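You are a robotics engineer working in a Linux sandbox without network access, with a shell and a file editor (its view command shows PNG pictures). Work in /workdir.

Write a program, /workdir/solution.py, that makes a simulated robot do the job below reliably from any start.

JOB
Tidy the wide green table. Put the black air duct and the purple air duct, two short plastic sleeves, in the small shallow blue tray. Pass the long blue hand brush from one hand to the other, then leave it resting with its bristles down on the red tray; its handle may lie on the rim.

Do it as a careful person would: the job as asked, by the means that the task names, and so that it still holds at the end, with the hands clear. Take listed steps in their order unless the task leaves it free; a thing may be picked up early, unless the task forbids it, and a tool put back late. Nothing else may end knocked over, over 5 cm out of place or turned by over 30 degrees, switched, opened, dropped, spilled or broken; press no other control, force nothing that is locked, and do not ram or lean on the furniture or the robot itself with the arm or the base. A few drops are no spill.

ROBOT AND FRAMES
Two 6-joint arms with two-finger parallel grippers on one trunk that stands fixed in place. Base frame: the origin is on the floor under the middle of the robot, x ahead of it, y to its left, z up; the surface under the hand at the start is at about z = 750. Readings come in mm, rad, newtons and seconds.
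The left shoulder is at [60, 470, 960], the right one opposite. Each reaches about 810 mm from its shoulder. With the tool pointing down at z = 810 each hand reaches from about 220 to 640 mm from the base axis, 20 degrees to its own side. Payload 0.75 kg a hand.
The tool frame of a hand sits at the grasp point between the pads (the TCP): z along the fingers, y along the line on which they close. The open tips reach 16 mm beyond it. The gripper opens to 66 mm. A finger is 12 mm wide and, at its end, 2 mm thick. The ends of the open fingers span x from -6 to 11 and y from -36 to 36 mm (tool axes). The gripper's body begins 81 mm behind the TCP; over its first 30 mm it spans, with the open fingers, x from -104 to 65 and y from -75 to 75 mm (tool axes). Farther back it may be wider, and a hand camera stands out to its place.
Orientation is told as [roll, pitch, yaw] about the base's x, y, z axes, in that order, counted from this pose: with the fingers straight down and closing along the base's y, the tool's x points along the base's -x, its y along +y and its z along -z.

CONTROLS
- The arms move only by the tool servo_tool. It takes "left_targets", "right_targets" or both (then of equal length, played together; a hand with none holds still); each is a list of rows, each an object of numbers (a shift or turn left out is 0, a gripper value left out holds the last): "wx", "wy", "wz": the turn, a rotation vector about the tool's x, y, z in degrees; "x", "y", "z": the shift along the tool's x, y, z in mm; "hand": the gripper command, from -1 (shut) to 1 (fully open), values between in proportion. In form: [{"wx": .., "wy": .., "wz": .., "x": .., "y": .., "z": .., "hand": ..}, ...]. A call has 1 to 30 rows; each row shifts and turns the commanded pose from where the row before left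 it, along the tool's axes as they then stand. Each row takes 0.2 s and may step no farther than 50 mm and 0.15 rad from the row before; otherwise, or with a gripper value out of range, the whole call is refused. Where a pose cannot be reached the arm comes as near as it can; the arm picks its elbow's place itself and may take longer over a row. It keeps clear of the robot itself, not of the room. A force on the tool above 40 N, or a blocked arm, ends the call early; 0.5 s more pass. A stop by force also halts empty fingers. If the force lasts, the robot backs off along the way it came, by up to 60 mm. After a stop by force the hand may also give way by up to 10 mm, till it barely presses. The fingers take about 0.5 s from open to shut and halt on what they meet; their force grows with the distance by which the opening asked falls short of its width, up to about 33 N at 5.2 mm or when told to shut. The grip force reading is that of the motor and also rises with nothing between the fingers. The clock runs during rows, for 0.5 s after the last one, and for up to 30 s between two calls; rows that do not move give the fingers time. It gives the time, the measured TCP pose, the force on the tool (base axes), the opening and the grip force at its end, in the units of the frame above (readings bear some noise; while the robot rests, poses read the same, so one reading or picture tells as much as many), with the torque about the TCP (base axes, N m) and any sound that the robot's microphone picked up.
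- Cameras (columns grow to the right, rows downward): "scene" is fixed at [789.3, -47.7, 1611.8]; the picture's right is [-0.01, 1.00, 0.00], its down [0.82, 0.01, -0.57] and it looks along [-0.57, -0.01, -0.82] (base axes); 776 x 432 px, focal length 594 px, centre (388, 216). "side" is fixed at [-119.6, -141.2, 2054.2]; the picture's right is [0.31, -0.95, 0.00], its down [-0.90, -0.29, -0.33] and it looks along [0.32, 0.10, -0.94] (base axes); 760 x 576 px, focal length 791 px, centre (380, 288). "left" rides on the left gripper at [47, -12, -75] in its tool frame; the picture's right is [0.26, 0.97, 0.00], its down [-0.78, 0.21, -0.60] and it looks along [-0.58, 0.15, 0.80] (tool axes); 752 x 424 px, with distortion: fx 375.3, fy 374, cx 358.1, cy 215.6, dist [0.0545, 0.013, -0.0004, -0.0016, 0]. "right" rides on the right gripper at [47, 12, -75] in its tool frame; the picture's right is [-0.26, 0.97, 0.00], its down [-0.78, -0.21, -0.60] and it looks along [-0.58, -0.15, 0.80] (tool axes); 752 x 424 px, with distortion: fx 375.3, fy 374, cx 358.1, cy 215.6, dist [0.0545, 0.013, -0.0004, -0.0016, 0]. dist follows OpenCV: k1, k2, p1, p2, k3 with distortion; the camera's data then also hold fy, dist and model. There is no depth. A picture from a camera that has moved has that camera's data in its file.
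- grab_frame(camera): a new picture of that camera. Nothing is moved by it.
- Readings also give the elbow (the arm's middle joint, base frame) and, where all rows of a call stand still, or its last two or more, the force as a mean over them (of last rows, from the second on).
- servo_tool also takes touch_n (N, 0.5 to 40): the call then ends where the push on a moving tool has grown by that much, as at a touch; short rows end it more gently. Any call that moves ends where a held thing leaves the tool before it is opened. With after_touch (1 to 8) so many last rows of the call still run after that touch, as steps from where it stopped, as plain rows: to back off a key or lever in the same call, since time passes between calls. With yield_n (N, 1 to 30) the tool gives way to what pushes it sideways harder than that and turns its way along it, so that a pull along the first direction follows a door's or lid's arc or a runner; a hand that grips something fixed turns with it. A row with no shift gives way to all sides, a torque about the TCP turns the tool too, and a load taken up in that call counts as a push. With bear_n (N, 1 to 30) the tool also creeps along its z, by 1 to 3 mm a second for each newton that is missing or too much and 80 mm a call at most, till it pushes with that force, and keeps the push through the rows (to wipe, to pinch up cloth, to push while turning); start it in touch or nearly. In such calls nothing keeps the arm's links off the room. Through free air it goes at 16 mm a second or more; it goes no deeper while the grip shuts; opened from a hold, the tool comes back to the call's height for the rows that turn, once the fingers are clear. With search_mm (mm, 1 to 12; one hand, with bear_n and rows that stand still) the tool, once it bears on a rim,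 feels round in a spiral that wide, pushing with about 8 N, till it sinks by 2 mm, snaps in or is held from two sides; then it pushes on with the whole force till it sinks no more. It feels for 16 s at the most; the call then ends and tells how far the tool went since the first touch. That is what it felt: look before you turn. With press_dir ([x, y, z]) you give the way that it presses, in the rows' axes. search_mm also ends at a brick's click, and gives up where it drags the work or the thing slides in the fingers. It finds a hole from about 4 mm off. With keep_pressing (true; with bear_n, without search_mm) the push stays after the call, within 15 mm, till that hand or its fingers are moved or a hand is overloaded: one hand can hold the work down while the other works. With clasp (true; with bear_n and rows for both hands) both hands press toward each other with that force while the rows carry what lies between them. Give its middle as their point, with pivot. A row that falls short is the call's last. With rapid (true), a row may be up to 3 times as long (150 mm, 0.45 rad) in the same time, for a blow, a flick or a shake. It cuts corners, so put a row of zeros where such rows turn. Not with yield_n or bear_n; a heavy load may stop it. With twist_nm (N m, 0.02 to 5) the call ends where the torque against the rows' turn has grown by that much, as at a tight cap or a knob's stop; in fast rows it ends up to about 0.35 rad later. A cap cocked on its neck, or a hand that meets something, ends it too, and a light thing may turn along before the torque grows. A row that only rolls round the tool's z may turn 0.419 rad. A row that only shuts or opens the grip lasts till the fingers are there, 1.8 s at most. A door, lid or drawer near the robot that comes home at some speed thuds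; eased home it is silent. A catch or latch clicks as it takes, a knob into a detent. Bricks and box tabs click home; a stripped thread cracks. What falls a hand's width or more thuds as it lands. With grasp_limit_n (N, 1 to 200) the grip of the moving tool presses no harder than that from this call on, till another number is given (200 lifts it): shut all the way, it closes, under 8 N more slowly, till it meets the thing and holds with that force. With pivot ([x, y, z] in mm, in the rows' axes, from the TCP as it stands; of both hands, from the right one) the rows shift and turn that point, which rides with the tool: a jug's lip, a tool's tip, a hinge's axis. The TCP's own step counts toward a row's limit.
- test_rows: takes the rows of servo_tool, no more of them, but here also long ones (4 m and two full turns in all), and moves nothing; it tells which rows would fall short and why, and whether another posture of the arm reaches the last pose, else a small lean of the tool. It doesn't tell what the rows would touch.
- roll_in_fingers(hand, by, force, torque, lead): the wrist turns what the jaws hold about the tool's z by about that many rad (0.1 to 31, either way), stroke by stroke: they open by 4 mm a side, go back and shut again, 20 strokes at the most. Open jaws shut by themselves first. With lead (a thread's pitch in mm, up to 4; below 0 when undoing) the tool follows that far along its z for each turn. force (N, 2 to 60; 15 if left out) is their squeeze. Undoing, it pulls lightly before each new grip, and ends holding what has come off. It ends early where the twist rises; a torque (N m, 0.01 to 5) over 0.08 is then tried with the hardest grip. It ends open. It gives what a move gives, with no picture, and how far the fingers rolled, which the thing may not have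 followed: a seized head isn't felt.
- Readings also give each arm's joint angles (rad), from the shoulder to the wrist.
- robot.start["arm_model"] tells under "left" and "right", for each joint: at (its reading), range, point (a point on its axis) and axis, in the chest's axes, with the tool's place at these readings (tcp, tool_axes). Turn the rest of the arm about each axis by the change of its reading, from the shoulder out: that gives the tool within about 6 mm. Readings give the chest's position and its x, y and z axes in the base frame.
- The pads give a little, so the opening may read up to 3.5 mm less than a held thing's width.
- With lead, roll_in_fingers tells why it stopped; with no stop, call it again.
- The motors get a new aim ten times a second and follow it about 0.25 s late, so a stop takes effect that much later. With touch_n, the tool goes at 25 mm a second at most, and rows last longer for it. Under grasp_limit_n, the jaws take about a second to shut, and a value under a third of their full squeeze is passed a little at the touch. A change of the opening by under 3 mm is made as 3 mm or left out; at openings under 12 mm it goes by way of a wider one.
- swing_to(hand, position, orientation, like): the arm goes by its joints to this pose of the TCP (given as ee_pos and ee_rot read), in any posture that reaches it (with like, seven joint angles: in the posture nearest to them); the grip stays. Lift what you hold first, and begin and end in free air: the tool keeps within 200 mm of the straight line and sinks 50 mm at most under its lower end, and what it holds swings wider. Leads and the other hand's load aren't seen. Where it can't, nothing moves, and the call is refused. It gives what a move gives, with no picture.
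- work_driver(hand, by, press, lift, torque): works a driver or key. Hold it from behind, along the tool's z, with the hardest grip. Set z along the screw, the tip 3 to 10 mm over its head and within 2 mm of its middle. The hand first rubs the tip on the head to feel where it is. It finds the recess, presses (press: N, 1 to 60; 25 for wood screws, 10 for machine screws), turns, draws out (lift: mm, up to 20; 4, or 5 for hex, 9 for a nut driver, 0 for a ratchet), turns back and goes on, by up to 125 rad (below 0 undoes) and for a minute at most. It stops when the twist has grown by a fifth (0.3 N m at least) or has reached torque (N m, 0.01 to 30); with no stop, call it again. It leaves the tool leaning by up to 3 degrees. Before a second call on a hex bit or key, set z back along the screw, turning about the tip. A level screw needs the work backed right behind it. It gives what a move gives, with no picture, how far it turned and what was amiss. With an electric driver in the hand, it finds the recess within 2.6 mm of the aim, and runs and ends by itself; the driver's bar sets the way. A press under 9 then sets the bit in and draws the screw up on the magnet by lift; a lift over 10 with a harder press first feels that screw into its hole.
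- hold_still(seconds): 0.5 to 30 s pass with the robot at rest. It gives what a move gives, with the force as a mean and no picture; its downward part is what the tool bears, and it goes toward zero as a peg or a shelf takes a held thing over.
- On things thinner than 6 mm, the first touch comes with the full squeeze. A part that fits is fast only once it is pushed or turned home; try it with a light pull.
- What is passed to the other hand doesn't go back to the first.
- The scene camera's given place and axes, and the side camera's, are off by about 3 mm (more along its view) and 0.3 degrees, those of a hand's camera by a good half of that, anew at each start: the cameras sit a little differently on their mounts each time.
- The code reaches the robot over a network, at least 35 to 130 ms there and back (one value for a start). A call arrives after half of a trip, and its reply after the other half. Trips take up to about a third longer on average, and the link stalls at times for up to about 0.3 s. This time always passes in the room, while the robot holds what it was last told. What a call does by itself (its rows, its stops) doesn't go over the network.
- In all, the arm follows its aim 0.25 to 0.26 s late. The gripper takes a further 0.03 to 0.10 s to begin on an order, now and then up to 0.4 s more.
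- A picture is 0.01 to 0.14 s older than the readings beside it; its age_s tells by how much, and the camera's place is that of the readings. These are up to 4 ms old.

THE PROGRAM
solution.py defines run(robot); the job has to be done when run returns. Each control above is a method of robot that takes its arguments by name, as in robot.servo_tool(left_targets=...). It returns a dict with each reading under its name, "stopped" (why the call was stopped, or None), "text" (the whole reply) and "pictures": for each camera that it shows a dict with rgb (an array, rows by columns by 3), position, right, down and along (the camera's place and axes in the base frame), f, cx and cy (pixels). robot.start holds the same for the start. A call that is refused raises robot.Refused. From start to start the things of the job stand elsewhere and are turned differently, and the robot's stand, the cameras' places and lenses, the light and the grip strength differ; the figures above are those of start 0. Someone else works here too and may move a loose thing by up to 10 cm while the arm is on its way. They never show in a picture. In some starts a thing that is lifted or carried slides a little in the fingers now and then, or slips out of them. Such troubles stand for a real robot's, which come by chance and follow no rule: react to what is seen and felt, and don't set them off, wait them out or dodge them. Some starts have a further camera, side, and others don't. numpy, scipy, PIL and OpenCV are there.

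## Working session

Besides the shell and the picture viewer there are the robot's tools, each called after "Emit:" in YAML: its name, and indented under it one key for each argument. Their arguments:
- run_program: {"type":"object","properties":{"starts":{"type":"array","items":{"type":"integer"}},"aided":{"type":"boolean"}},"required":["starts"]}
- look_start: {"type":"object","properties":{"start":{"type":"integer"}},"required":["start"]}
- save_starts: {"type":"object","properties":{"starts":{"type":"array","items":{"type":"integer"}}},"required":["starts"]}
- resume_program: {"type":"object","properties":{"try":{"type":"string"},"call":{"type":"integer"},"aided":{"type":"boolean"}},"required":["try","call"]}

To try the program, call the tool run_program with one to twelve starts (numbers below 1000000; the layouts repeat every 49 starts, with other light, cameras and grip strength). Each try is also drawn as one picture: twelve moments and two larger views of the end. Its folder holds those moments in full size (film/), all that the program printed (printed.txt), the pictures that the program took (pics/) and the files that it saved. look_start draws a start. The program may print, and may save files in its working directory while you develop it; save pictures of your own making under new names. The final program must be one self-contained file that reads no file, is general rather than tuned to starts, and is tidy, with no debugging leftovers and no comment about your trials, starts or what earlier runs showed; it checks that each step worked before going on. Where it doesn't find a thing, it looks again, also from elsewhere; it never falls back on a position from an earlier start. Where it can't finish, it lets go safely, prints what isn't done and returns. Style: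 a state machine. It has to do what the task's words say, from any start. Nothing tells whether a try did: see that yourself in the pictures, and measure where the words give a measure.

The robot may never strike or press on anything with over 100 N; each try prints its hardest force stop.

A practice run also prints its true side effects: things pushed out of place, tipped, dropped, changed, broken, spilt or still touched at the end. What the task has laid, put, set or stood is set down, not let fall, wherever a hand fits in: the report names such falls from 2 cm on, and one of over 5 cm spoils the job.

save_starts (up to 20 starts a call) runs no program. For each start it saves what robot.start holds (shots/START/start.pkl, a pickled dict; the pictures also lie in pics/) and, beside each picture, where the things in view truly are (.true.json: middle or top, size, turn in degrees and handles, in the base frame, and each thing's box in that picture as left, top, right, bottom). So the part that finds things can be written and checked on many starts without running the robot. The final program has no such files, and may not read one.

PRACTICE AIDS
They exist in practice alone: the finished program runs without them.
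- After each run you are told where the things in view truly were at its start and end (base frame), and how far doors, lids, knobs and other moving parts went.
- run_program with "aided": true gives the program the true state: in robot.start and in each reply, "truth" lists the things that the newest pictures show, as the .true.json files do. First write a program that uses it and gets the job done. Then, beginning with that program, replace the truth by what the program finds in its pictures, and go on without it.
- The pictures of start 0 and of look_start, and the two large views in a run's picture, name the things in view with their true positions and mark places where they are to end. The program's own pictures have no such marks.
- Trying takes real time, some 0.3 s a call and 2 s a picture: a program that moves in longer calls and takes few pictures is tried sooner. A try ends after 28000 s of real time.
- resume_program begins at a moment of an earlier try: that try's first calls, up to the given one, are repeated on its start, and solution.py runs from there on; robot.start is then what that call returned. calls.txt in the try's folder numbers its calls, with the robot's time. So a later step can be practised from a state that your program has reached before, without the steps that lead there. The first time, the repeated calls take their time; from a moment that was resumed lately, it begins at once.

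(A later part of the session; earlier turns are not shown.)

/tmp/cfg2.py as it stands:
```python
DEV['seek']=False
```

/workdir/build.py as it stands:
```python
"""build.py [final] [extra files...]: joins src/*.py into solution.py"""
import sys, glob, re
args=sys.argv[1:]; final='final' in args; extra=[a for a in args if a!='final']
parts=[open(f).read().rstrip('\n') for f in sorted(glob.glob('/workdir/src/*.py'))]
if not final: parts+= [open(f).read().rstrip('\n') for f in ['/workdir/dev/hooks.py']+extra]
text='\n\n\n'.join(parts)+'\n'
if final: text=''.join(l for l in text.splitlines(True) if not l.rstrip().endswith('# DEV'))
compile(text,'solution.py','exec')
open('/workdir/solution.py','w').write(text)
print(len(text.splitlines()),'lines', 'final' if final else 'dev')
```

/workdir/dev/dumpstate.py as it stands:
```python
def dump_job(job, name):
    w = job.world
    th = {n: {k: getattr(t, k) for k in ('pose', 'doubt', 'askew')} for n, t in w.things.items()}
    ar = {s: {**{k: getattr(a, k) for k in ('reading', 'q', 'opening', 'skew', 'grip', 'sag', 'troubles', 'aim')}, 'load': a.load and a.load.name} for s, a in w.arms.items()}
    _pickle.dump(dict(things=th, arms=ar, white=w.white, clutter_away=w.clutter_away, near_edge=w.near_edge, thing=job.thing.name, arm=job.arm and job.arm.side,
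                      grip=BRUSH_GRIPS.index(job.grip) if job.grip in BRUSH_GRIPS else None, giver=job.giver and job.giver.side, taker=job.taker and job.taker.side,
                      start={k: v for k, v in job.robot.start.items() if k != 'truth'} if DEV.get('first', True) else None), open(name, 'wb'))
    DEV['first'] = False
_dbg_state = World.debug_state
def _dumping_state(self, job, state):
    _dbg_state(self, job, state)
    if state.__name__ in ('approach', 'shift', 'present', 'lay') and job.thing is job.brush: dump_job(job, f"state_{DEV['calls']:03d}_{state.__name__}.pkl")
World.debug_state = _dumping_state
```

Emit:
resume_program:
  try: "060_start5510"
  call: 139
  aided: true

```text
start 5510: the program ran to its end; ended at 202 s after 0 calls; force stops 0; side effects: none; picture: runs/062_start5510/film.png
truly, at the start (base frame, mm): air duct middle [281.0, 163.0, 763.0], turned -96.0 degrees; blue tray middle [380.0, 180.0, 764.0], turned -90.0 degrees; air duct middle [237.0, -7.0, 763.0], turned 91.0 degrees; hand brush middle [237.0, -374.0, 789.0], turned 98.0 degrees; red reject tray middle [375.0, -250.0, 785.0], turned -90.0 degrees; trim ring middle [500.0, -358.0, 816.0], turned -90.0 degrees; air duct middle [500.0, -356.0, 799.0], turned -90.0 degrees; impeller middle [500.0, -356.0, 797.0], turned -90.0 degrees; trim ring middle [595.0, -358.0, 816.0], turned -90.0 degrees; motor core middle [500.0, -353.0, 772.0], turned -90.0 degrees; fan power button middle [481.0, -406.0, 773.0], slid to -0.0 (shut 0.0, open 2.0); air duct middle [595.0, -356.0, 799.0], turned -90.0 degrees; hand fan middle [500.0, -411.0, 774.0], turned -90.0 degrees; impeller middle [595.0, -356.0, 797.0], turned -90.0 degrees; handle cover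 middle [500.0, -447.0, 781.0], turned -90.0 degrees; fan power button middle [575.0, -406.0, 773.0], slid to -0.0 (shut 0.0, open 2.0)
truly, at the end (base frame, mm): air duct middle [385.0, 137.0, 767.0], turned -63.0 degrees; blue tray middle [389.0, 184.0, 764.0], turned -86.0 degrees; air duct middle [389.0, 202.0, 767.0], turned 63.0 degrees; hand brush middle [344.0, -209.0, 802.0], turned -83.0 degrees; red reject tray middle [375.0, -250.0, 785.0], turned -90.0 degrees; trim ring middle [500.0, -358.0, 816.0], turned -90.0 degrees; air duct middle [500.0, -356.0, 799.0], turned -90.0 degrees; impeller middle [500.0, -356.0, 797.0], turned -90.0 degrees; fan power button middle [481.0, -406.0, 773.0], slid to -0.0 (shut 0.0, open 2.0); handle cover middle [500.0, -447.0, 781.0], turned -90.0 degrees; hand fan middle [500.0, -411.0, 774.0], turned -90.0 degrees; motor core middle [500.0, -353.0, 772.0], turned -90.0 degrees; handle cover middle [498.0, 286.0, 760.0], turned -6.0 degrees; handle cover middle [504.0, 288.0, 757.0], turned 7.0 degrees; handle cover middle [498.0, 288.0, 751.0], turned 4.0 degrees; handle cover middle [501.0, 286.0, 754.0], turned -3.0 degrees
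truly, parts that move: fan power button slides from 0 (shut) to 2 (open) mm: -0 at the start, -0 to -0 on the way, -0 at the end; cell spring slides from 0 (shut) to 3 (open) mm: 1.3 at the start, -0 to 1.4 on the way, -0 at the end; motor shaft turns from 0 (shut) to 360 (open) degrees: 0 at the start, 0 to 0 on the way, 0 at the end

  File "solution.py", line 1037, in __init__
    self.arms = {side: Arm(robot, side, self.note) for side in ("left", "right")}
                       ~~~^^^^^^^^^^^^^^^^^^^^^^^^
  File "solution.py", line 754, in __init__
    self.camera = inverse(self.reading) @ picture_pose(start["pictures"][side])
                                                       ~~~~~~~~~~~~~~~~~^^^^^^
KeyError: 'left'
```

```bash
cd /workdir && cat /tmp/resume_wrap.py && python3 build.py /tmp/cfg2.py /tmp/resume_wrap.py
```

```text
_run_plain = run
def run(robot):
    first = _pickle.load(open('/workdir/runs/048_start4001/state_062_approach.pkl', 'rb'))['start']
    robot.start.setdefault('arm_model', first['arm_model'])
    robot.start.update(robot.hold_still(seconds=0.5))
    robot.start['pictures'] = {c: robot.grab_frame(camera=c)['pictures'][c] for c in ('scene', 'side', 'left', 'right')}
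    _run_plain(robot)
2280 lines dev
```

Emit:
resume_program:
  try: "060_start5510"
  call: 139
  aided: true

```text
start 5510: the program ran to its end; ended at 319 s after 83 calls; force stops 0; side effects: none; picture: runs/063_start5510/film.png
truly, at the start (base frame, mm): air duct middle [281.0, 163.0, 763.0], turned -96.0 degrees; blue tray middle [380.0, 180.0, 764.0], turned -90.0 degrees; air duct middle [237.0, -7.0, 763.0], turned 91.0 degrees; hand brush middle [237.0, -374.0, 789.0], turned 98.0 degrees; red reject tray middle [375.0, -250.0, 785.0], turned -90.0 degrees; trim ring middle [500.0, -358.0, 816.0], turned -90.0 degrees; air duct middle [500.0, -356.0, 799.0], turned -90.0 degrees; impeller middle [500.0, -356.0, 797.0], turned -90.0 degrees; trim ring middle [595.0, -358.0, 816.0], turned -90.0 degrees; motor core middle [500.0, -353.0, 772.0], turned -90.0 degrees; fan power button middle [481.0, -406.0, 773.0], slid to -0.0 (shut 0.0, open 2.0); air duct middle [595.0, -356.0, 799.0], turned -90.0 degrees; hand fan middle [500.0, -411.0, 774.0], turned -90.0 degrees; impeller middle [595.0, -356.0, 797.0], turned -90.0 degrees; handle cover middle [500.0, -447.0, 781.0], turned -90.0 degrees; fan power button middle [575.0, -406.0, 773.0], slid to -0.0 (shut 0.0, open 2.0)
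truly, at the end (base frame, mm): air duct middle [385.0, 137.0, 767.0], turned -63.0 degrees; blue tray middle [389.0, 184.0, 764.0], turned -86.0 degrees; air duct middle [389.0, 202.0, 767.0], turned 63.0 degrees; hand brush middle [346.0, -211.0, 802.0], turned -82.0 degrees; red reject tray middle [375.0, -250.0, 785.0], turned -90.0 degrees; trim ring middle [500.0, -358.0, 816.0], turned -90.0 degrees; air duct middle [500.0, -356.0, 799.0], turned -90.0 degrees; impeller middle [500.0, -356.0, 797.0], turned -90.0 degrees; fan power button middle [481.0, -406.0, 773.0], slid to -0.0 (shut 0.0, open 2.0); handle cover middle [500.0, -447.0, 781.0], turned -90.0 degrees; hand fan middle [500.0, -411.0, 774.0], turned -90.0 degrees; motor core middle [500.0, -353.0, 772.0], turned -90.0 degrees; handle cover middle [498.0, 286.0, 760.0], turned -6.0 degrees; handle cover middle [504.0, 288.0, 757.0], turned 7.0 degrees; handle cover middle [498.0, 288.0, 751.0], turned 4.0 degrees; trim ring middle [595.0, -358.0, 816.0], turned -90.0 degrees
truly, parts that move: fan power button slides from 0 (shut) to 2 (open) mm: -0 at the start, -0 to -0 on the way, -0 at the end; cell spring slides from 0 (shut) to 3 (open) mm: -0 at the start, -0 to -0 on the way, -0 at the end; motor shaft turns from 0 (shut) to 360 (open) degrees: 0 at the start, 0 to 0 on the way, 0 at the end
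surv insp conf conf appr pick pres(r-76f20F) take lay(l55r43N) veri chec
[ 47 283.0] MISS left 0.0 4.0
The job is done.
```

```bash
cd /workdir && cut -c1-200 runs/063_start5510/log.txt | grep -v "lag\|route" | head -24;  cut -c1-200 runs/063_start5510/log.txt | tail -6
```

```text
[  0   0.0] == survey black duct None None open 35.9 57.8
[  2   0.0] == choose black duct None None open 35.9 57.8
[  2   0.0] == inspect black duct None None open 35.9 57.8
[  5 216.6] pic 1  l[380,170,960]sk[-4,-4,-1][-2,0,2] blue[0,-4,0]79/79 pure[-0,-3,-0]27/28 blake[-2,-2,-0]34/42
[  5 216.6] == choose black duct None None open 65.9 57.8
[  5 216.6] == confirm black duct None None open 65.9 57.8
[  9 227.2] pic 2 suspect l[392,162,898]sk[-4,-4,-1][-2,0,2] rede[-3,-2,-0]49/49 blue[-0,-3,0]39/39 brue[-14,-12,-13]p0r0(p4t4)28/59?
[  9 227.2] pic 3 scene rede[-2,-4,0]146/155 blue[0,-3,-0]90/90 brue[-11,-6,-13]p0r0(p4t4)162/162 pure[-1,-3,-0]29/29 blake[-2,-2,-0]0/0?
[  9 227.2] pic 4 side rede[-6,-6,-0]152/153 blue[-0,-4,0]86/86 brue[-2,-4,-13]p0r0(p4t4)141/157 pure[-1,-3,-0]22/24 blake[-2,-2,-0]0/0?
[ 11 227.2] pic 5  l[394,162,897]sk[-1,-4,-2][-1,0,3] rede[-5,-4,-0]49/49 blue[-0,-4,0]39/39 brue[-14,-12,-13]p0r0(p4t4)28/59? blake[-2,-4,-3]t2(0)21/24
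[ 11 227.2] == choose black duct None None open 65.9 57.8
[ 11 227.2] == confirm purple duct None None open 65.9 57.8
[ 14 236.4] pic 6  l[390,191,897]sk[-1,-4,-4][-1,-0,2] blue[-0,-4,0]66/66 pure[-3,-5,-15]t162(0)31/33
[ 14 236.4] == choose purple duct None None open 65.9 57.8
[ 14 236.4] == approach brush None None open 65.9 57.8
[ 14 236.4] plans left:34.9 55r43N;
[ 14 236.4] plans right:20.2 -76f20F;
[ 17 252.0] pic 7  r[338,-273,914]sk[-4,-4,-2][2,-2,1] rede[-6,-1,-0]52/52 brue[-7,-3,-13]p-0r0(p4t4)64/72
[ 17 252.0] == pick brush right -76f20F open 65.9 57.8
[ 19 254.3] pic 8  r[347,-310,839]sk[-6,-7,-9][1,-2,2] rede[-3,1,-0]24/24 brue[-8,-3,-13]p-0r0(p4t4)52/54
[ 22 256.5] pic 9  r[347,-301,828]sk[-7,-7,-9][0,-3,2] rede[-3,1,-0]23/23 brue[-8,-4,-13]p-0r0(p4t4)52/58
[ 24 258.2] pic 10  r[345,-293,806]sk[-7,-7,-8][0,-3,2] rede[-2,1,-0]6/6? brue[-8,-4,-13]p-0r0(p4t4)47/48
[ 26 260.6] == choose brush right -76f20F open 65.9 35.4
[ 26 260.6] == present brush right -76f20F open 65.9 35.4
[ 75 315.3] == choose brush left 55r43N open 36.2 57.8
[ 75 315.3] == check brush left 55r43N open 36.2 57.8
[ 75 315.3] route left room 36 from [329,-59,896] to [340,400,980] 12
[ 76 318.8] pic 34 scene rede[-3,-2,-0]119/162 blue[-0,-2,0]90/90 brue[-3,-3,-2]p4r0(p4t4)0/0? pure[-3,-5,-15]t162(0)0/0? blake[-2,-4,-3]t2(0)0/0?
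[ 76 318.8] pic 35 side rede[-3,-2,-0]101/110 blue[-0,-3,0]50/50 brue[-3,-3,-2]p4r0(p4t4)0/0? pure[-3,-5,-15]t162(0)0/0? blake[-2,-4,-3]t2(0)0/0?
The job is done.
```

```bash
cd /workdir && export OMP_NUM_THREADS=1 OPENBLAS_NUM_THREADS=1 && python3 build.py /tmp/cfg2.py dev/dumpstate.py && python3 -c "print([(s,s%49) for s in range(5636,5684,4)])"
```

```text
2286 lines dev
[(5636, 1), (5640, 5), (5644, 9), (5648, 13), (5652, 17), (5656, 21), (5660, 25), (5664, 29), (5668, 33), (5672, 37), (5676, 41), (5680, 45)]
```

Emit:
run_program:
  starts: [5636,5640,5644,5648,5652,5657,5660,5664,5668,5672,5676,5680]
  aided: true

```text
start 5636: the program ran to its end; ended at 180 s after 114 calls; force stops 0; side effects: none; picture: runs/064_start5636/film.png
truly, at the start (base frame, mm): air duct middle [285.0, 51.0, 763.0], turned 80.0 degrees; blue tray middle [292.0, 187.0, 764.0], turned -88.0 degrees; air duct middle [401.0, 182.0, 763.0], turned -4.0 degrees; hand brush middle [241.0, -251.0, 789.0], turned -83.0 degrees; red reject tray middle [375.0, -200.0, 785.0], turned -90.0 degrees; trim ring middle [500.0, -308.0, 816.0], turned -90.0 degrees; air duct middle [500.0, -306.0, 799.0], turned -90.0 degrees; impeller middle [500.0, -306.0, 797.0], turned -90.0 degrees; motor core middle [500.0, -303.0, 772.0], turned -90.0 degrees; fan power button middle [476.0, 195.0, 773.0], slid to -0.0 (shut 0.0, open 2.0); battery cell middle [495.0, 147.0, 768.0], turned -90.0 degrees; cell spring middle [495.0, 113.0, 763.0], slid to 1.3 (shut 0.0, open 3.0); fan housing middle [495.0, 190.0, 774.0], turned -90.0 degrees; fan power button middle [481.0, -356.0, 773.0], slid to -0.0 (shut 0.0, open 2.0); fan housing middle [489.0, -70.0, 774.0], turned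 -95.0 degrees; hand fan middle [500.0, -361.0, 774.0], turned -90.0 degrees
truly, at the end (base frame, mm): air duct middle [292.0, 151.0, 767.0], turned 2.0 degrees; blue tray middle [292.0, 186.0, 764.0], turned -88.0 degrees; air duct middle [291.0, 220.0, 767.0], turned 73.0 degrees; hand brush middle [396.0, -236.0, 802.0], turned 106.0 degrees; red reject tray middle [375.0, -200.0, 785.0], turned -90.0 degrees; trim ring middle [500.0, -308.0, 816.0], turned -90.0 degrees; handle cover middle [500.0, -397.0, 781.0], turned -90.0 degrees; air duct middle [500.0, -306.0, 799.0], turned -90.0 degrees; impeller middle [500.0, -306.0, 797.0], turned -90.0 degrees; hand fan middle [500.0, -361.0, 774.0], turned -90.0 degrees; handle cover middle [498.0, 336.0, 760.0], turned -6.0 degrees; handle cover middle [504.0, 338.0, 757.0], turned 7.0 degrees; motor core middle [500.0, -303.0, 772.0], turned -90.0 degrees; handle cover middle [501.0, 336.0, 754.0], turned -3.0 degrees; handle cover middle [498.0, 338.0, 751.0], turned 4.0 degrees; fan power button middle [575.0, -356.0, 773.0], slid to -0.0 (shut 0.0, open 2.0)
truly, parts that move: fan power button slides from 0 (shut) to 2 (open) mm: -0 at the start, -0 to -0 on the way, -0 at the end; cell spring slides from 0 (shut) to 3 (open) mm: 1.3 at the start, 1.3 to 1.3 on the way, 1.3 at the end; motor shaft turns from 0 (shut) to 360 (open) degrees: 0 at the start, 0 to 0 on the way, 0 at the end
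surv insp appr pick stow veri appr pick stow veri appr pick pres(r-14r11F) take lay(l-97f40F) veri chec
The job is done.

start 5640: the program ran to its end; ended at 164 s after 114 calls; force stops 0; side effects: none; picture: runs/064_start5640/film.png
truly, at the start (base frame, mm): air duct middle [345.0, 121.0, 763.0], turned -7.0 degrees; blue tray middle [429.0, 209.0, 764.0], turned 0.0 degrees; air duct middle [479.0, 77.0, 763.0], turned -90.0 degrees; hand brush middle [317.0, -207.0, 789.0], turned -103.0 degrees; red reject tray middle [475.0, -300.0, 785.0], turned -90.0 degrees; fan power button middle [570.0, -165.0, 773.0], slid to -0.0 (shut 0.0, open 2.0); fan power button middle [576.0, 95.0, 773.0], slid to -0.0 (shut 0.0, open 2.0); fan housing middle [589.0, -170.0, 774.0], turned -95.0 degrees; fan housing middle [595.0, 90.0, 774.0], turned -90.0 degrees; trim ring middle [600.0, -409.0, 816.0], turned -90.0 degrees; battery cell middle [595.0, 47.0, 768.0], turned -90.0 degrees; air duct middle [600.0, -406.0, 799.0], turned -90.0 degrees; impeller middle [600.0, -406.0, 797.0], turned -90.0 degrees; handle cover middle [598.0, 236.0, 760.0], turned -6.0 degrees; handle cover middle [601.0, 236.0, 754.0], turned -3.0 degrees; handle cover middle [604.0, 238.0, 757.0], turned 7.0 degrees
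truly, at the end (base frame, mm): air duct middle [462.0, 208.0, 767.0], turned -6.0 degrees; blue tray middle [429.0, 209.0, 764.0], turned 0.0 degrees; air duct middle [394.0, 211.0, 767.0], turned -149.0 degrees; hand brush middle [476.0, -254.0, 803.0], turned -90.0 degrees; red reject tray middle [475.0, -300.0, 785.0], turned -90.0 degrees; trim ring middle [600.0, -409.0, 816.0], turned -90.0 degrees; air duct middle [600.0, -406.0, 799.0], turned -90.0 degrees; impeller middle [600.0, -406.0, 797.0], turned -90.0 degrees; fan power button middle [581.0, -456.0, 773.0], slid to -0.0 (shut 0.0, open 2.0); hand fan middle [600.0, -461.0, 774.0], turned -90.0 degrees; handle cover middle [600.0, -497.0, 781.0], turned -90.0 degrees; handle cover middle [598.0, 236.0, 760.0], turned -6.0 degrees; handle cover middle [598.0, 238.0, 751.0], turned 4.0 degrees; handle cover middle [604.0, 238.0, 757.0], turned 7.0 degrees; trim ring middle [695.0, -408.0, 816.0], turned -90.0 degrees; handle cover middle [601.0, 236.0, 754.0], turned -3.0 degrees
truly, parts that move: fan power button slides from 0 (shut) to 2 (open) mm: -0 at the start, -0 to -0 on the way, -0 at the end; motor shaft turns from 0 (shut) to 360 (open) degrees: 0 at the start, 0 to 0 on the way, 0 at the end; cell spring slides from 0 (shut) to 3 (open) mm: -0 at the start, -0 to -0 on the way, -0 at the end
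surv insp appr pick stow veri appr pick stow veri appr pick pres(l55r43Nr-15) take lay(r-56f10F) veri chec
The job is done.

start 5644: the program ran to its end; ended at 174 s after 134 calls; force stops 0; side effects: none; picture: runs/064_start5644/film.png
truly, at the start (base frame, mm): air duct middle [321.0, 138.0, 763.0], turned -169.0 degrees; blue tray middle [360.0, 272.0, 764.0], turned 0.0 degrees; air duct middle [438.0, -68.0, 763.0], turned 33.0 degrees; hand brush middle [266.0, -191.0, 789.0], turned -78.0 degrees; red reject tray middle [425.0, -250.0, 785.0], turned -90.0 degrees; fan power button middle [526.0, 145.0, 773.0], slid to -0.0 (shut 0.0, open 2.0); battery cell middle [545.0, 97.0, 768.0], turned -90.0 degrees; fan housing middle [545.0, 140.0, 774.0], turned -90.0 degrees; fan power button middle [520.0, -115.0, 773.0], slid to -0.0 (shut 0.0, open 2.0); cell spring middle [533.0, -196.0, 764.0], slid to -0.0 (shut 0.0, open 3.0); fan housing middle [539.0, -120.0, 774.0], turned -95.0 degrees; trim ring middle [550.0, -359.0, 816.0], turned -90.0 degrees; air duct middle [550.0, -356.0, 799.0], turned -90.0 degrees; impeller middle [550.0, -356.0, 797.0], turned -90.0 degrees; air duct middle [620.0, 100.0, 763.0], turned -90.0 degrees; impeller middle [622.0, 205.0, 789.0], turned -90.0 degrees
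truly, at the end (base frame, mm): air duct middle [391.0, 270.0, 767.0], turned -165.0 degrees; blue tray middle [360.0, 272.0, 764.0], turned 0.0 degrees; air duct middle [326.0, 270.0, 767.0], turned -14.0 degrees; hand brush middle [426.0, -204.0, 803.0], turned -90.0 degrees; red reject tray middle [425.0, -250.0, 785.0], turned -90.0 degrees; trim ring middle [550.0, -359.0, 816.0], turned -90.0 degrees; air duct middle [550.0, -356.0, 799.0], turned -90.0 degrees; fan power button middle [531.0, -406.0, 773.0], slid to -0.0 (shut 0.0, open 2.0); impeller middle [550.0, -356.0, 797.0], turned -90.0 degrees; handle cover middle [550.0, -447.0, 781.0], turned -90.0 degrees; hand fan middle [550.0, -411.0, 774.0], turned -90.0 degrees; handle cover middle [548.0, 286.0, 760.0], turned -6.0 degrees; handle cover middle [554.0, 288.0, 757.0], turned 7.0 degrees; handle cover middle [548.0, 288.0, 751.0], turned 4.0 degrees; handle cover middle [551.0, 286.0, 754.0], turned -3.0 degrees; trim ring middle [645.0, -358.0, 816.0], turned -90.0 degrees
truly, parts that move: fan power button slides from 0 (shut) to 2 (open) mm: -0 at the start, -0 to -0 on the way, -0 at the end; cell spring slides from 0 (shut) to 3 (open) mm: -0 at the start, -0 to 1.3 on the way, -0 at the end; motor shaft turns from 0 (shut) to 360 (open) degrees: 0 at the start, 0 to 0 on the way, 0 at the end
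surv insp appr pick appr pick stow veri appr pick stow veri appr pick pres(l49r38Nr15) take lay(r-56f20F) veri chec
The job is done.

start 5648: the program ran to its end; ended at 169 s after 116 calls; force stops 0; side effects: none; picture: runs/064_start5648/film.png
truly, at the start (base frame, mm): air duct middle [486.0, 128.0, 763.0], turned -151.0 degrees; blue tray middle [396.0, 265.0, 764.0], turned 81.0 degrees; air duct middle [505.0, 9.0, 763.0], turned 175.0 degrees; hand brush middle [313.0, -143.0, 789.0], turned -95.0 degrees; red reject tray middle [475.0, -200.0, 785.0], turned -90.0 degrees; cell spring middle [583.0, -146.0, 764.0], slid to -0.0 (shut 0.0, open 3.0); trim ring middle [600.0, -309.0, 816.0], turned -90.0 degrees; fan housing middle [589.0, -70.0, 774.0], turned -95.0 degrees; air duct middle [600.0, -306.0, 799.0], turned -90.0 degrees; impeller middle [600.0, -306.0, 797.0], turned -90.0 degrees; hand fan middle [600.0, -361.0, 774.0], turned -90.0 degrees; impeller middle [655.0, -160.0, 757.0], turned -90.0 degrees; fan power button middle [576.0, 195.0, 773.0], slid to -0.0 (shut 0.0, open 2.0); battery cell middle [595.0, 147.0, 768.0], turned -90.0 degrees; handle cover middle [600.0, -397.0, 781.0], turned -90.0 degrees; fan housing middle [595.0, 190.0, 774.0], turned -90.0 degrees
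truly, at the end (base frame, mm): air duct middle [399.0, 306.0, 767.0], turned -95.0 degrees; blue tray middle [396.0, 265.0, 764.0], turned 81.0 degrees; air duct middle [392.0, 232.0, 767.0], turned 45.0 degrees; hand brush middle [474.0, -155.0, 803.0], turned -90.0 degrees; red reject tray middle [475.0, -200.0, 785.0], turned -90.0 degrees; fan power button middle [581.0, -356.0, 773.0], slid to -0.0 (shut 0.0, open 2.0); trim ring middle [600.0, -309.0, 816.0], turned -90.0 degrees; handle cover middle [600.0, -397.0, 781.0], turned -90.0 degrees; air duct middle [600.0, -306.0, 799.0], turned -90.0 degrees; impeller middle [600.0, -306.0, 797.0], turned -90.0 degrees; hand fan middle [600.0, -361.0, 774.0], turned -90.0 degrees; handle cover middle [598.0, 336.0, 760.0], turned -6.0 degrees; handle cover middle [598.0, 338.0, 751.0], turned 4.0 degrees; handle cover middle [604.0, 338.0, 757.0], turned 7.0 degrees; handle cover middle [601.0, 336.0, 754.0], turned -3.0 degrees; fan housing middle [595.0, 190.0, 774.0], turned -90.0 degrees
truly, parts that move: cell spring slides from 0 (shut) to 3 (open) mm: -0 at the start, -0 to 1.3 on the way, -0 at the end; fan power button slides from 0 (shut) to 2 (open) mm: -0 at the start, -0 to -0 on the way, -0 at the end; motor shaft turns from 0 (shut) to 360 (open) degrees: 0 at the start, 0 to 0 on the way, 0 at the end
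surv insp appr pick stow veri appr pick stow veri appr pick pres(l55r43N) take lay(r-56f10F) veri chec
The job is done.

start 5652: the program ran to its end; ended at 184 s after 121 calls; force stops 0; side effects: none; picture: runs/064_start5652/film.png
truly, at the start (base frame, mm): air duct middle [266.0, 59.0, 763.0], turned 28.0 degrees; blue tray middle [340.0, 215.0, 764.0], turned 23.0 degrees; air duct middle [441.0, 60.0, 763.0], turned -71.0 degrees; hand brush middle [267.0, -244.0, 789.0], turned 96.0 degrees; red reject tray middle [425.0, -200.0, 785.0], turned -90.0 degrees; fan power button middle [526.0, 195.0, 773.0], slid to -0.0 (shut 0.0, open 2.0); cell spring middle [545.0, 113.0, 763.0], slid to 1.3 (shut 0.0, open 3.0); battery cell middle [545.0, 147.0, 768.0], turned -90.0 degrees; fan housing middle [545.0, 190.0, 774.0], turned -90.0 degrees; fan power button middle [520.0, -65.0, 773.0], slid to -0.0 (shut 0.0, open 2.0); fan housing middle [539.0, -70.0, 774.0], turned -95.0 degrees; motor lead middle [574.0, 261.0, 789.0]; air duct middle [620.0, 150.0, 763.0], turned -90.0 degrees; motor shaft middle [622.0, -5.0, 780.0], turned to 0.0 degrees (shut 0.0, open 360.0); motor core middle [622.0, -5.0, 764.0], turned -90.0 degrees; impeller middle [622.0, 255.0, 789.0], turned -90.0 degrees
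truly, at the end (base frame, mm): air duct middle [372.0, 228.0, 767.0], turned 51.0 degrees; blue tray middle [340.0, 215.0, 764.0], turned 23.0 degrees; air duct middle [312.0, 201.0, 767.0], turned -92.0 degrees; hand brush middle [428.0, -246.0, 803.0], turned 90.0 degrees; red reject tray middle [425.0, -200.0, 785.0], turned -90.0 degrees; trim ring middle [550.0, -309.0, 816.0], turned -90.0 degrees; fan power button middle [531.0, -356.0, 773.0], slid to -0.0 (shut 0.0, open 2.0); handle cover middle [550.0, -397.0, 781.0], turned -90.0 degrees; air duct middle [550.0, -306.0, 799.0], turned -90.0 degrees; impeller middle [550.0, -306.0, 797.0], turned -90.0 degrees; hand fan middle [550.0, -361.0, 774.0], turned -90.0 degrees; handle cover middle [548.0, 336.0, 760.0], turned -6.0 degrees; handle cover middle [554.0, 338.0, 757.0], turned 7.0 degrees; handle cover middle [548.0, 338.0, 751.0], turned 4.0 degrees; handle cover middle [551.0, 336.0, 754.0], turned -3.0 degrees; fan power button middle [625.0, -356.0, 773.0], slid to -0.0 (shut 0.0, open 2.0)
truly, parts that move: fan power button slides from 0 (shut) to 2 (open) mm: -0 at the start, -0 to -0 on the way, -0 at the end; cell spring slides from 0 (shut) to 3 (open) mm: 1.3 at the start, 1.3 to 1.3 on the way, 1.3 at the end; motor shaft turns from 0 (shut) to 360 (open) degrees: 0 at the start, 0 to 0 on the way, 0 at the end
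surv insp appr pick stow veri appr pick stow veri appr pick pres(l-77f40F) take lay(r6r22F) veri chec
The job is done.

start 5657: the program ran to its end; ended at 191 s after 128 calls; force stops 0; side effects: none; picture: runs/064_start5657/film.png
truly, at the start (base frame, mm): air duct middle [281.0, 163.0, 763.0], turned -96.0 degrees; blue tray middle [380.0, 180.0, 764.0], turned -90.0 degrees; air duct middle [237.0, -7.0, 763.0], turned 91.0 degrees; hand brush middle [237.0, -374.0, 789.0], turned 98.0 degrees; red reject tray middle [375.0, -250.0, 785.0], turned -90.0 degrees; trim ring middle [500.0, -358.0, 816.0], turned -90.0 degrees; air duct middle [500.0, -356.0, 799.0], turned -90.0 degrees; impeller middle [500.0, -356.0, 797.0], turned -90.0 degrees; motor core middle [500.0, -353.0, 772.0], turned -90.0 degrees; fan power button middle [481.0, -406.0, 773.0], slid to -0.0 (shut 0.0, open 2.0); trim ring middle [595.0, -358.0, 816.0], turned -90.0 degrees; hand fan middle [500.0, -410.0, 774.0], turned -90.0 degrees; cell spring middle [483.0, -196.0, 764.0], slid to -0.0 (shut 0.0, open 3.0); handle cover middle [500.0, -447.0, 781.0], turned -90.0 degrees; air duct middle [595.0, -356.0, 799.0], turned -90.0 degrees; impeller middle [595.0, -356.0, 797.0], turned -90.0 degrees
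truly, at the end (base frame, mm): air duct middle [380.0, 146.0, 767.0], turned -67.0 degrees; blue tray middle [380.0, 181.0, 764.0], turned -90.0 degrees; air duct middle [380.0, 214.0, 767.0], turned -105.0 degrees; hand brush middle [344.0, -215.0, 802.0], turned -82.0 degrees; red reject tray middle [375.0, -250.0, 785.0], turned -90.0 degrees; trim ring middle [500.0, -358.0, 816.0], turned -90.0 degrees; air duct middle [500.0, -356.0, 799.0], turned -90.0 degrees; impeller middle [500.0, -356.0, 797.0], turned -90.0 degrees; fan power button middle [481.0, -406.0, 773.0], slid to -0.0 (shut 0.0, open 2.0); handle cover middle [500.0, -447.0, 781.0], turned -90.0 degrees; hand fan middle [500.0, -410.0, 774.0], turned -90.0 degrees; motor core middle [500.0, -353.0, 772.0], turned -90.0 degrees; handle cover middle [498.0, 286.0, 760.0], turned -6.0 degrees; trim ring middle [595.0, -358.0, 816.0], turned -90.0 degrees; handle cover middle [504.0, 288.0, 757.0], turned 7.0 degrees; handle cover middle [498.0, 288.0, 751.0], turned 4.0 degrees
truly, parts that move: fan power button slides from 0 (shut) to 2 (open) mm: -0 at the start, -0 to -0 on the way, -0 at the end; cell spring slides from 0 (shut) to 3 (open) mm: -0 at the start, -0 to 1.3 on the way, -0 at the end; motor shaft turns from 0 (shut) to 360 (open) degrees: 0 at the start, 0 to 0 on the way, 0 at the end
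surv insp appr pick stow veri appr pick stow veri appr pick pres(r-36r0N) take lay(l55r43N) veri conf chec
[105 153.6] SLID brush [-0,-1,-3] [0,17,0]
The job is done.

start 5660: the program ran to its end; ended at 225 s after 134 calls; force stops 0; side effects: none; picture: runs/064_start5660/film.png
truly, at the start (base frame, mm): air duct middle [268.0, 261.0, 763.0], turned 9.0 degrees; blue tray middle [380.0, 280.0, 764.0], turned -90.0 degrees; air duct middle [279.0, 140.0, 763.0], turned -153.0 degrees; hand brush middle [260.0, -89.0, 789.0], turned -90.0 degrees; red reject tray middle [375.0, -150.0, 785.0], turned -90.0 degrees; fan power button middle [470.0, -14.0, 773.0], slid to -0.0 (shut 0.0, open 2.0); fan housing middle [489.0, -20.0, 774.0], turned -95.0 degrees; trim ring middle [500.0, -258.0, 816.0], turned -90.0 degrees; impeller middle [555.0, -110.0, 757.0], turned -90.0 degrees; motor shaft middle [572.0, 45.0, 780.0], turned to 0.0 degrees (shut 0.0, open 360.0); air duct middle [500.0, -256.0, 799.0], turned -90.0 degrees; impeller middle [500.0, -256.0, 797.0], turned -90.0 degrees; motor core middle [572.0, 45.0, 764.0], turned -90.0 degrees; air duct middle [592.0, -35.0, 763.0], turned -90.0 degrees; motor lead middle [523.0, 311.0, 789.0]; fan power button middle [476.0, 245.0, 773.0], slid to -0.0 (shut 0.0, open 2.0)
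truly, at the end (base frame, mm): air duct middle [380.0, 250.0, 767.0], turned -7.0 degrees; blue tray middle [380.0, 281.0, 764.0], turned -90.0 degrees; air duct middle [378.0, 315.0, 767.0], turned -63.0 degrees; hand brush middle [373.0, -111.0, 802.0], turned -90.0 degrees; red reject tray middle [375.0, -150.0, 785.0], turned -90.0 degrees; handle cover middle [500.0, -347.0, 781.0], turned -90.0 degrees; fan power button middle [481.0, -306.0, 773.0], slid to -0.0 (shut 0.0, open 2.0); trim ring middle [500.0, -258.0, 816.0], turned -90.0 degrees; handle cover middle [498.0, 386.0, 760.0], turned -6.0 degrees; hand fan middle [500.0, -310.0, 774.0], turned -90.0 degrees; air duct middle [500.0, -256.0, 799.0], turned -90.0 degrees; handle cover middle [504.0, 388.0, 757.0], turned 7.0 degrees; handle cover middle [501.0, 386.0, 754.0], turned -3.0 degrees; impeller middle [500.0, -256.0, 797.0], turned -90.0 degrees; handle cover middle [498.0, 388.0, 751.0], turned 4.0 degrees; fan housing middle [495.0, 241.0, 774.0], turned -90.0 degrees
truly, parts that move: fan power button slides from 0 (shut) to 2 (open) mm: -0 at the start, -0 to -0 on the way, -0 at the end; motor shaft turns from 0 (shut) to 360 (open) degrees: 0 at the start, 0 to 0 on the way, 0 at the end; cell spring slides from 0 (shut) to 3 (open) mm: 1.3 at the start, -0 to 1.3 on the way, -0 at the end
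surv insp appr pick stow veri appr pick stow veri appr pick pull(l94r0N) appr pick pres(l41r30N) take lay(r-56f30F) veri chec
The job is done.

start 5664: the program ran to its end; ended at 186 s after 120 calls; force stops 0; side effects: none; picture: runs/064_start5664/film.png
truly, at the start (base frame, mm): air duct middle [240.0, 163.0, 763.0], turned 4.0 degrees; blue tray middle [287.0, 308.0, 764.0], turned -13.0 degrees; air duct middle [420.0, 90.0, 763.0], turned 94.0 degrees; hand brush middle [218.0, -36.0, 789.0], turned -80.0 degrees; red reject tray middle [375.0, -200.0, 785.0], turned -90.0 degrees; fan power button middle [470.0, -65.0, 773.0], slid to -0.0 (shut 0.0, open 2.0); fan housing middle [489.0, -70.0, 774.0], turned -95.0 degrees; cell spring middle [483.0, -146.0, 764.0], slid to -0.0 (shut 0.0, open 3.0); fan power button middle [476.0, 195.0, 773.0], slid to -0.0 (shut 0.0, open 2.0); motor lead middle [524.0, 261.0, 789.0]; fan housing middle [495.0, 190.0, 774.0], turned -90.0 degrees; trim ring middle [500.0, -308.0, 816.0], turned -90.0 degrees; impeller middle [555.0, -160.0, 757.0], turned -90.0 degrees; air duct middle [500.0, -306.0, 799.0], turned -90.0 degrees; impeller middle [500.0, -306.0, 797.0], turned -90.0 degrees; motor shaft middle [572.0, -5.0, 780.0], turned to 0.0 degrees (shut 0.0, open 360.0)
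truly, at the end (base frame, mm): air duct middle [255.0, 314.0, 767.0], turned 49.0 degrees; blue tray middle [287.0, 308.0, 764.0], turned -13.0 degrees; air duct middle [320.0, 300.0, 767.0], turned -175.0 degrees; hand brush middle [343.0, -155.0, 803.0], turned -80.0 degrees; red reject tray middle [375.0, -200.0, 785.0], turned -90.0 degrees; trim ring middle [500.0, -308.0, 816.0], turned -90.0 degrees; fan power button middle [481.0, -356.0, 773.0], slid to -0.0 (shut 0.0, open 2.0); handle cover middle [500.0, -397.0, 781.0], turned -90.0 degrees; air duct middle [500.0, -306.0, 799.0], turned -90.0 degrees; impeller middle [500.0, -306.0, 797.0], turned -90.0 degrees; hand fan middle [500.0, -361.0, 774.0], turned -90.0 degrees; motor core middle [500.0, -303.0, 772.0], turned -90.0 degrees; handle cover middle [498.0, 336.0, 760.0], turned -6.0 degrees; handle cover middle [504.0, 338.0, 757.0], turned 7.0 degrees; handle cover middle [501.0, 336.0, 754.0], turned -3.0 degrees; handle cover middle [498.0, 338.0, 751.0], turned 4.0 degrees
truly, parts that move: fan power button slides from 0 (shut) to 2 (open) mm: -0 at the start, -0 to -0 on the way, -0 at the end; cell spring slides from 0 (shut) to 3 (open) mm: -0 at the start, -0 to 1.3 on the way, -0 at the end; motor shaft turns from 0 (shut) to 360 (open) degrees: 0 at the start, 0 to 0 on the way, 0 at the end
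surv insp appr pick stow veri appr pick stow veri appr pick pres(r-95f10N) take lay(l49r38N) veri chec
The job is done.

start 5668: the program ran to its end; ended at 168 s after 120 calls; force stops 0; side effects: none; picture: runs/064_start5668/film.png
truly, at the start (base frame, mm): air duct middle [301.0, 75.0, 763.0], turned -102.0 degrees; blue tray middle [408.0, 174.0, 764.0], turned -84.0 degrees; air duct middle [429.0, 10.0, 763.0], turned -36.0 degrees; hand brush middle [310.0, -139.0, 789.0], turned -90.0 degrees; red reject tray middle [425.0, -200.0, 785.0], turned -90.0 degrees; fan power button middle [526.0, 195.0, 773.0], slid to -0.0 (shut 0.0, open 2.0); battery cell middle [545.0, 147.0, 768.0], turned -90.0 degrees; fan housing middle [545.0, 191.0, 774.0], turned -90.0 degrees; cell spring middle [545.0, 113.0, 763.0], slid to 1.3 (shut 0.0, open 3.0); motor lead middle [573.0, 261.0, 789.0]; air duct middle [620.0, 150.0, 763.0], turned -90.0 degrees; impeller middle [622.0, 255.0, 789.0], turned -90.0 degrees; fan power button middle [520.0, -64.0, 773.0], slid to -0.0 (shut 0.0, open 2.0); handle cover middle [548.0, 336.0, 760.0], turned -6.0 degrees; motor core middle [622.0, 255.0, 764.0], turned -90.0 degrees; fan housing middle [539.0, -70.0, 774.0], turned -95.0 degrees
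truly, at the end (base frame, mm): air duct middle [416.0, 139.0, 767.0], turned -65.0 degrees; blue tray middle [410.0, 173.0, 764.0], turned -85.0 degrees; air duct middle [409.0, 204.0, 767.0], turned 13.0 degrees; hand brush middle [429.0, -154.0, 803.0], turned -91.0 degrees; red reject tray middle [428.0, -202.0, 785.0], turned -91.0 degrees; trim ring middle [550.0, -308.0, 816.0], turned -90.0 degrees; fan power button middle [531.0, -356.0, 773.0], slid to -0.0 (shut 0.0, open 2.0); handle cover middle [550.0, -397.0, 781.0], turned -90.0 degrees; air duct middle [550.0, -306.0, 799.0], turned -90.0 degrees; impeller middle [550.0, -306.0, 797.0], turned -90.0 degrees; hand fan middle [550.0, -360.0, 774.0], turned -90.0 degrees; handle cover middle [548.0, 336.0, 760.0], turned -6.0 degrees; handle cover middle [554.0, 338.0, 757.0], turned 7.0 degrees; handle cover middle [548.0, 338.0, 751.0], turned 4.0 degrees; handle cover middle [551.0, 336.0, 754.0], turned -3.0 degrees; fan housing middle [545.0, 191.0, 774.0], turned -90.0 degrees
truly, parts that move: fan power button slides from 0 (shut) to 2 (open) mm: -0 at the start, -0 to -0 on the way, -0 at the end; cell spring slides from 0 (shut) to 3 (open) mm: 1.3 at the start, 1.3 to 1.3 on the way, 1.3 at the end; motor shaft turns from 0 (shut) to 360 (open) degrees: 0 at the start, 0 to 0 on the way, 0 at the end
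surv insp appr pick stow veri appr pick stow veri appr pick pres(l41r30Nr-15) take lay(r-56f30F) veri chec
The job is done.

start 5672: the program ran to its end; ended at 153 s after 116 calls; force stops 0; side effects: none; picture: runs/064_start5672/film.png
truly, at the start (base frame, mm): air duct middle [308.0, 103.0, 763.0], turned 32.0 degrees; blue tray middle [338.0, 235.0, 764.0], turned 36.0 degrees; air duct middle [314.0, 22.0, 763.0], turned 166.0 degrees; hand brush middle [234.0, -175.0, 789.0], turned -98.0 degrees; red reject tray middle [375.0, -200.0, 785.0], turned -90.0 degrees; fan power button middle [476.0, 195.0, 773.0], slid to -0.0 (shut 0.0, open 2.0); battery cell middle [495.0, 147.0, 768.0], turned -90.0 degrees; fan housing middle [495.0, 191.0, 774.0], turned -90.0 degrees; cell spring middle [495.0, 113.0, 763.0], slid to 1.3 (shut 0.0, open 3.0); fan power button middle [470.0, -64.0, 773.0], slid to -0.0 (shut 0.0, open 2.0); motor lead middle [523.0, 261.0, 789.0]; fan housing middle [489.0, -70.0, 774.0], turned -95.0 degrees; trim ring middle [500.0, -308.0, 816.0], turned -90.0 degrees; air duct middle [570.0, 150.0, 763.0], turned -90.0 degrees; air duct middle [500.0, -306.0, 799.0], turned -90.0 degrees; impeller middle [500.0, -306.0, 797.0], turned -90.0 degrees
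truly, at the end (base frame, mm): air duct middle [365.0, 255.0, 767.0], turned 67.0 degrees; blue tray middle [338.0, 235.0, 764.0], turned 36.0 degrees; air duct middle [312.0, 217.0, 767.0], turned 128.0 degrees; hand brush middle [374.0, -156.0, 803.0], turned -89.0 degrees; red reject tray middle [375.0, -200.0, 785.0], turned -90.0 degrees; trim ring middle [500.0, -308.0, 816.0], turned -90.0 degrees; fan power button middle [481.0, -356.0, 773.0], slid to -0.0 (shut 0.0, open 2.0); handle cover middle [500.0, -397.0, 781.0], turned -90.0 degrees; air duct middle [500.0, -306.0, 799.0], turned -90.0 degrees; impeller middle [500.0, -306.0, 797.0], turned -90.0 degrees; hand fan middle [500.0, -360.0, 774.0], turned -90.0 degrees; motor core middle [500.0, -303.0, 772.0], turned -90.0 degrees; handle cover middle [498.0, 336.0, 760.0], turned -6.0 degrees; handle cover middle [504.0, 338.0, 757.0], turned 7.0 degrees; handle cover middle [498.0, 338.0, 751.0], turned 4.0 degrees; handle cover middle [501.0, 336.0, 754.0], turned -3.0 degrees
truly, parts that move: fan power button slides from 0 (shut) to 2 (open) mm: -0 at the start, -0 to -0 on the way, -0 at the end; cell spring slides from 0 (shut) to 3 (open) mm: 1.3 at the start, -0 to 1.3 on the way, -0 at the end; motor shaft turns from 0 (shut) to 360 (open) degrees: 0 at the start, 0 to 0 on the way, 0 at the end
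surv insp appr pick stow veri appr pick stow veri appr pick pres(l41r30N) take lay(r-56f30F) veri chec
The job is done.

start 5676: the program ran to its end; ended at 169 s after 109 calls; force stops 0; side effects: none; picture: runs/064_start5676/film.png
truly, at the start (base frame, mm): air duct middle [236.0, 244.0, 763.0], turned -6.0 degrees; blue tray middle [374.0, 357.0, 764.0], turned 83.0 degrees; air duct middle [380.0, 86.0, 763.0], turned -174.0 degrees; hand brush middle [217.0, -96.0, 789.0], turned -82.0 degrees; red reject tray middle [375.0, -150.0, 785.0], turned -90.0 degrees; fan power button middle [470.0, -15.0, 773.0], slid to -0.0 (shut 0.0, open 2.0); fan housing middle [489.0, -20.0, 774.0], turned -95.0 degrees; fan power button middle [476.0, 245.0, 773.0], slid to -0.0 (shut 0.0, open 2.0); fan housing middle [495.0, 240.0, 774.0], turned -90.0 degrees; trim ring middle [500.0, -258.0, 816.0], turned -90.0 degrees; motor lead middle [524.0, 311.0, 789.0]; air duct middle [500.0, -256.0, 799.0], turned -90.0 degrees; battery cell middle [495.0, 197.0, 768.0], turned -90.0 degrees; impeller middle [500.0, -256.0, 797.0], turned -90.0 degrees; impeller middle [555.0, -110.0, 757.0], turned -90.0 degrees; motor shaft middle [572.0, 45.0, 780.0], turned to 0.0 degrees (shut 0.0, open 360.0)
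truly, at the end (base frame, mm): air duct middle [371.0, 325.0, 767.0], turned 51.0 degrees; blue tray middle [374.0, 357.0, 764.0], turned 83.0 degrees; air duct middle [378.0, 389.0, 767.0], turned -89.0 degrees; hand brush middle [376.0, -106.0, 803.0], turned -91.0 degrees; red reject tray middle [375.0, -150.0, 785.0], turned -90.0 degrees; handle cover middle [500.0, -347.0, 781.0], turned -90.0 degrees; fan power button middle [481.0, -306.0, 773.0], slid to -0.0 (shut 0.0, open 2.0); trim ring middle [500.0, -258.0, 816.0], turned -90.0 degrees; handle cover middle [498.0, 386.0, 760.0], turned -6.0 degrees; hand fan middle [500.0, -311.0, 774.0], turned -90.0 degrees; air duct middle [500.0, -256.0, 799.0], turned -90.0 degrees; impeller middle [500.0, -256.0, 797.0], turned -90.0 degrees; handle cover middle [504.0, 388.0, 757.0], turned 7.0 degrees; handle cover middle [498.0, 388.0, 751.0], turned 4.0 degrees; fan housing middle [495.0, 240.0, 774.0], turned -90.0 degrees; impeller middle [572.0, 305.0, 789.0], turned -90.0 degrees
truly, parts that move: fan power button slides from 0 (shut) to 2 (open) mm: -0 at the start, -0 to -0 on the way, -0 at the end; motor shaft turns from 0 (shut) to 360 (open) degrees: 0 at the start, 0 to 0 on the way, 0 at the end; cell spring slides from 0 (shut) to 3 (open) mm: 1.3 at the start, 1.3 to 1.3 on the way, 1.3 at the end
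surv insp appr pick stow veri appr pick stow veri appr pick pres(r-96f10F) take lay(l49r38N) veri chec
The job is done.

start 5680: the program ran to its end; ended at 209 s after 125 calls; force stops 0; side effects: none; picture: runs/064_start5680/film.png
truly, at the start (base frame, mm): air duct middle [280.0, 159.0, 763.0], turned 170.0 degrees; blue tray middle [327.0, 303.0, 764.0], turned -15.0 degrees; air duct middle [400.0, 69.0, 763.0], turned 133.0 degrees; hand brush middle [310.0, -89.0, 789.0], turned -90.0 degrees; red reject tray middle [425.0, -150.0, 785.0], turned -90.0 degrees; fan power button middle [520.0, -15.0, 773.0], slid to -0.0 (shut 0.0, open 2.0); fan power button middle [526.0, 245.0, 773.0], slid to -0.0 (shut 0.0, open 2.0); fan housing middle [539.0, -20.0, 774.0], turned -95.0 degrees; trim ring middle [550.0, -259.0, 816.0], turned -90.0 degrees; fan housing middle [545.0, 240.0, 774.0], turned -90.0 degrees; battery cell middle [545.0, 197.0, 768.0], turned -90.0 degrees; air duct middle [550.0, -256.0, 799.0], turned -90.0 degrees; impeller middle [550.0, -256.0, 797.0], turned -90.0 degrees; impeller middle [605.0, -110.0, 757.0], turned -90.0 degrees; impeller middle [622.0, 305.0, 789.0], turned -90.0 degrees; handle cover middle [548.0, 386.0, 760.0], turned -6.0 degrees
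truly, at the end (base frame, mm): air duct middle [357.0, 293.0, 767.0], turned -176.0 degrees; blue tray middle [327.0, 303.0, 764.0], turned -15.0 degrees; air duct middle [294.0, 310.0, 767.0], turned -106.0 degrees; hand brush middle [429.0, -105.0, 803.0], turned -91.0 degrees; red reject tray middle [429.0, -152.0, 785.0], turned -91.0 degrees; handle cover middle [550.0, -347.0, 781.0], turned -90.0 degrees; fan power button middle [531.0, -306.0, 773.0], slid to -0.0 (shut 0.0, open 2.0); trim ring middle [550.0, -259.0, 816.0], turned -90.0 degrees; handle cover middle [548.0, 386.0, 760.0], turned -6.0 degrees; hand fan middle [550.0, -311.0, 774.0], turned -90.0 degrees; handle cover middle [554.0, 388.0, 757.0], turned 7.0 degrees; handle cover middle [551.0, 386.0, 754.0], turned -3.0 degrees; handle cover middle [548.0, 388.0, 751.0], turned 4.0 degrees; air duct middle [550.0, -256.0, 799.0], turned -90.0 degrees; impeller middle [550.0, -256.0, 797.0], turned -90.0 degrees; fan housing middle [545.0, 240.0, 774.0], turned -90.0 degrees
truly, parts that move: fan power button slides from 0 (shut) to 2 (open) mm: -0 at the start, -0 to -0 on the way, -0 at the end; motor shaft turns from 0 (shut) to 360 (open) degrees: 0 at the start, 0 to 0 on the way, 0 at the end; cell spring slides from 0 (shut) to 3 (open) mm: -0 at the start, -0 to -0 on the way, -0 at the end
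surv insp appr pick stow veri appr pick stow veri appr pick pres(l55r43N) take lay(r-56f10F) veri chec
The job is done.
```

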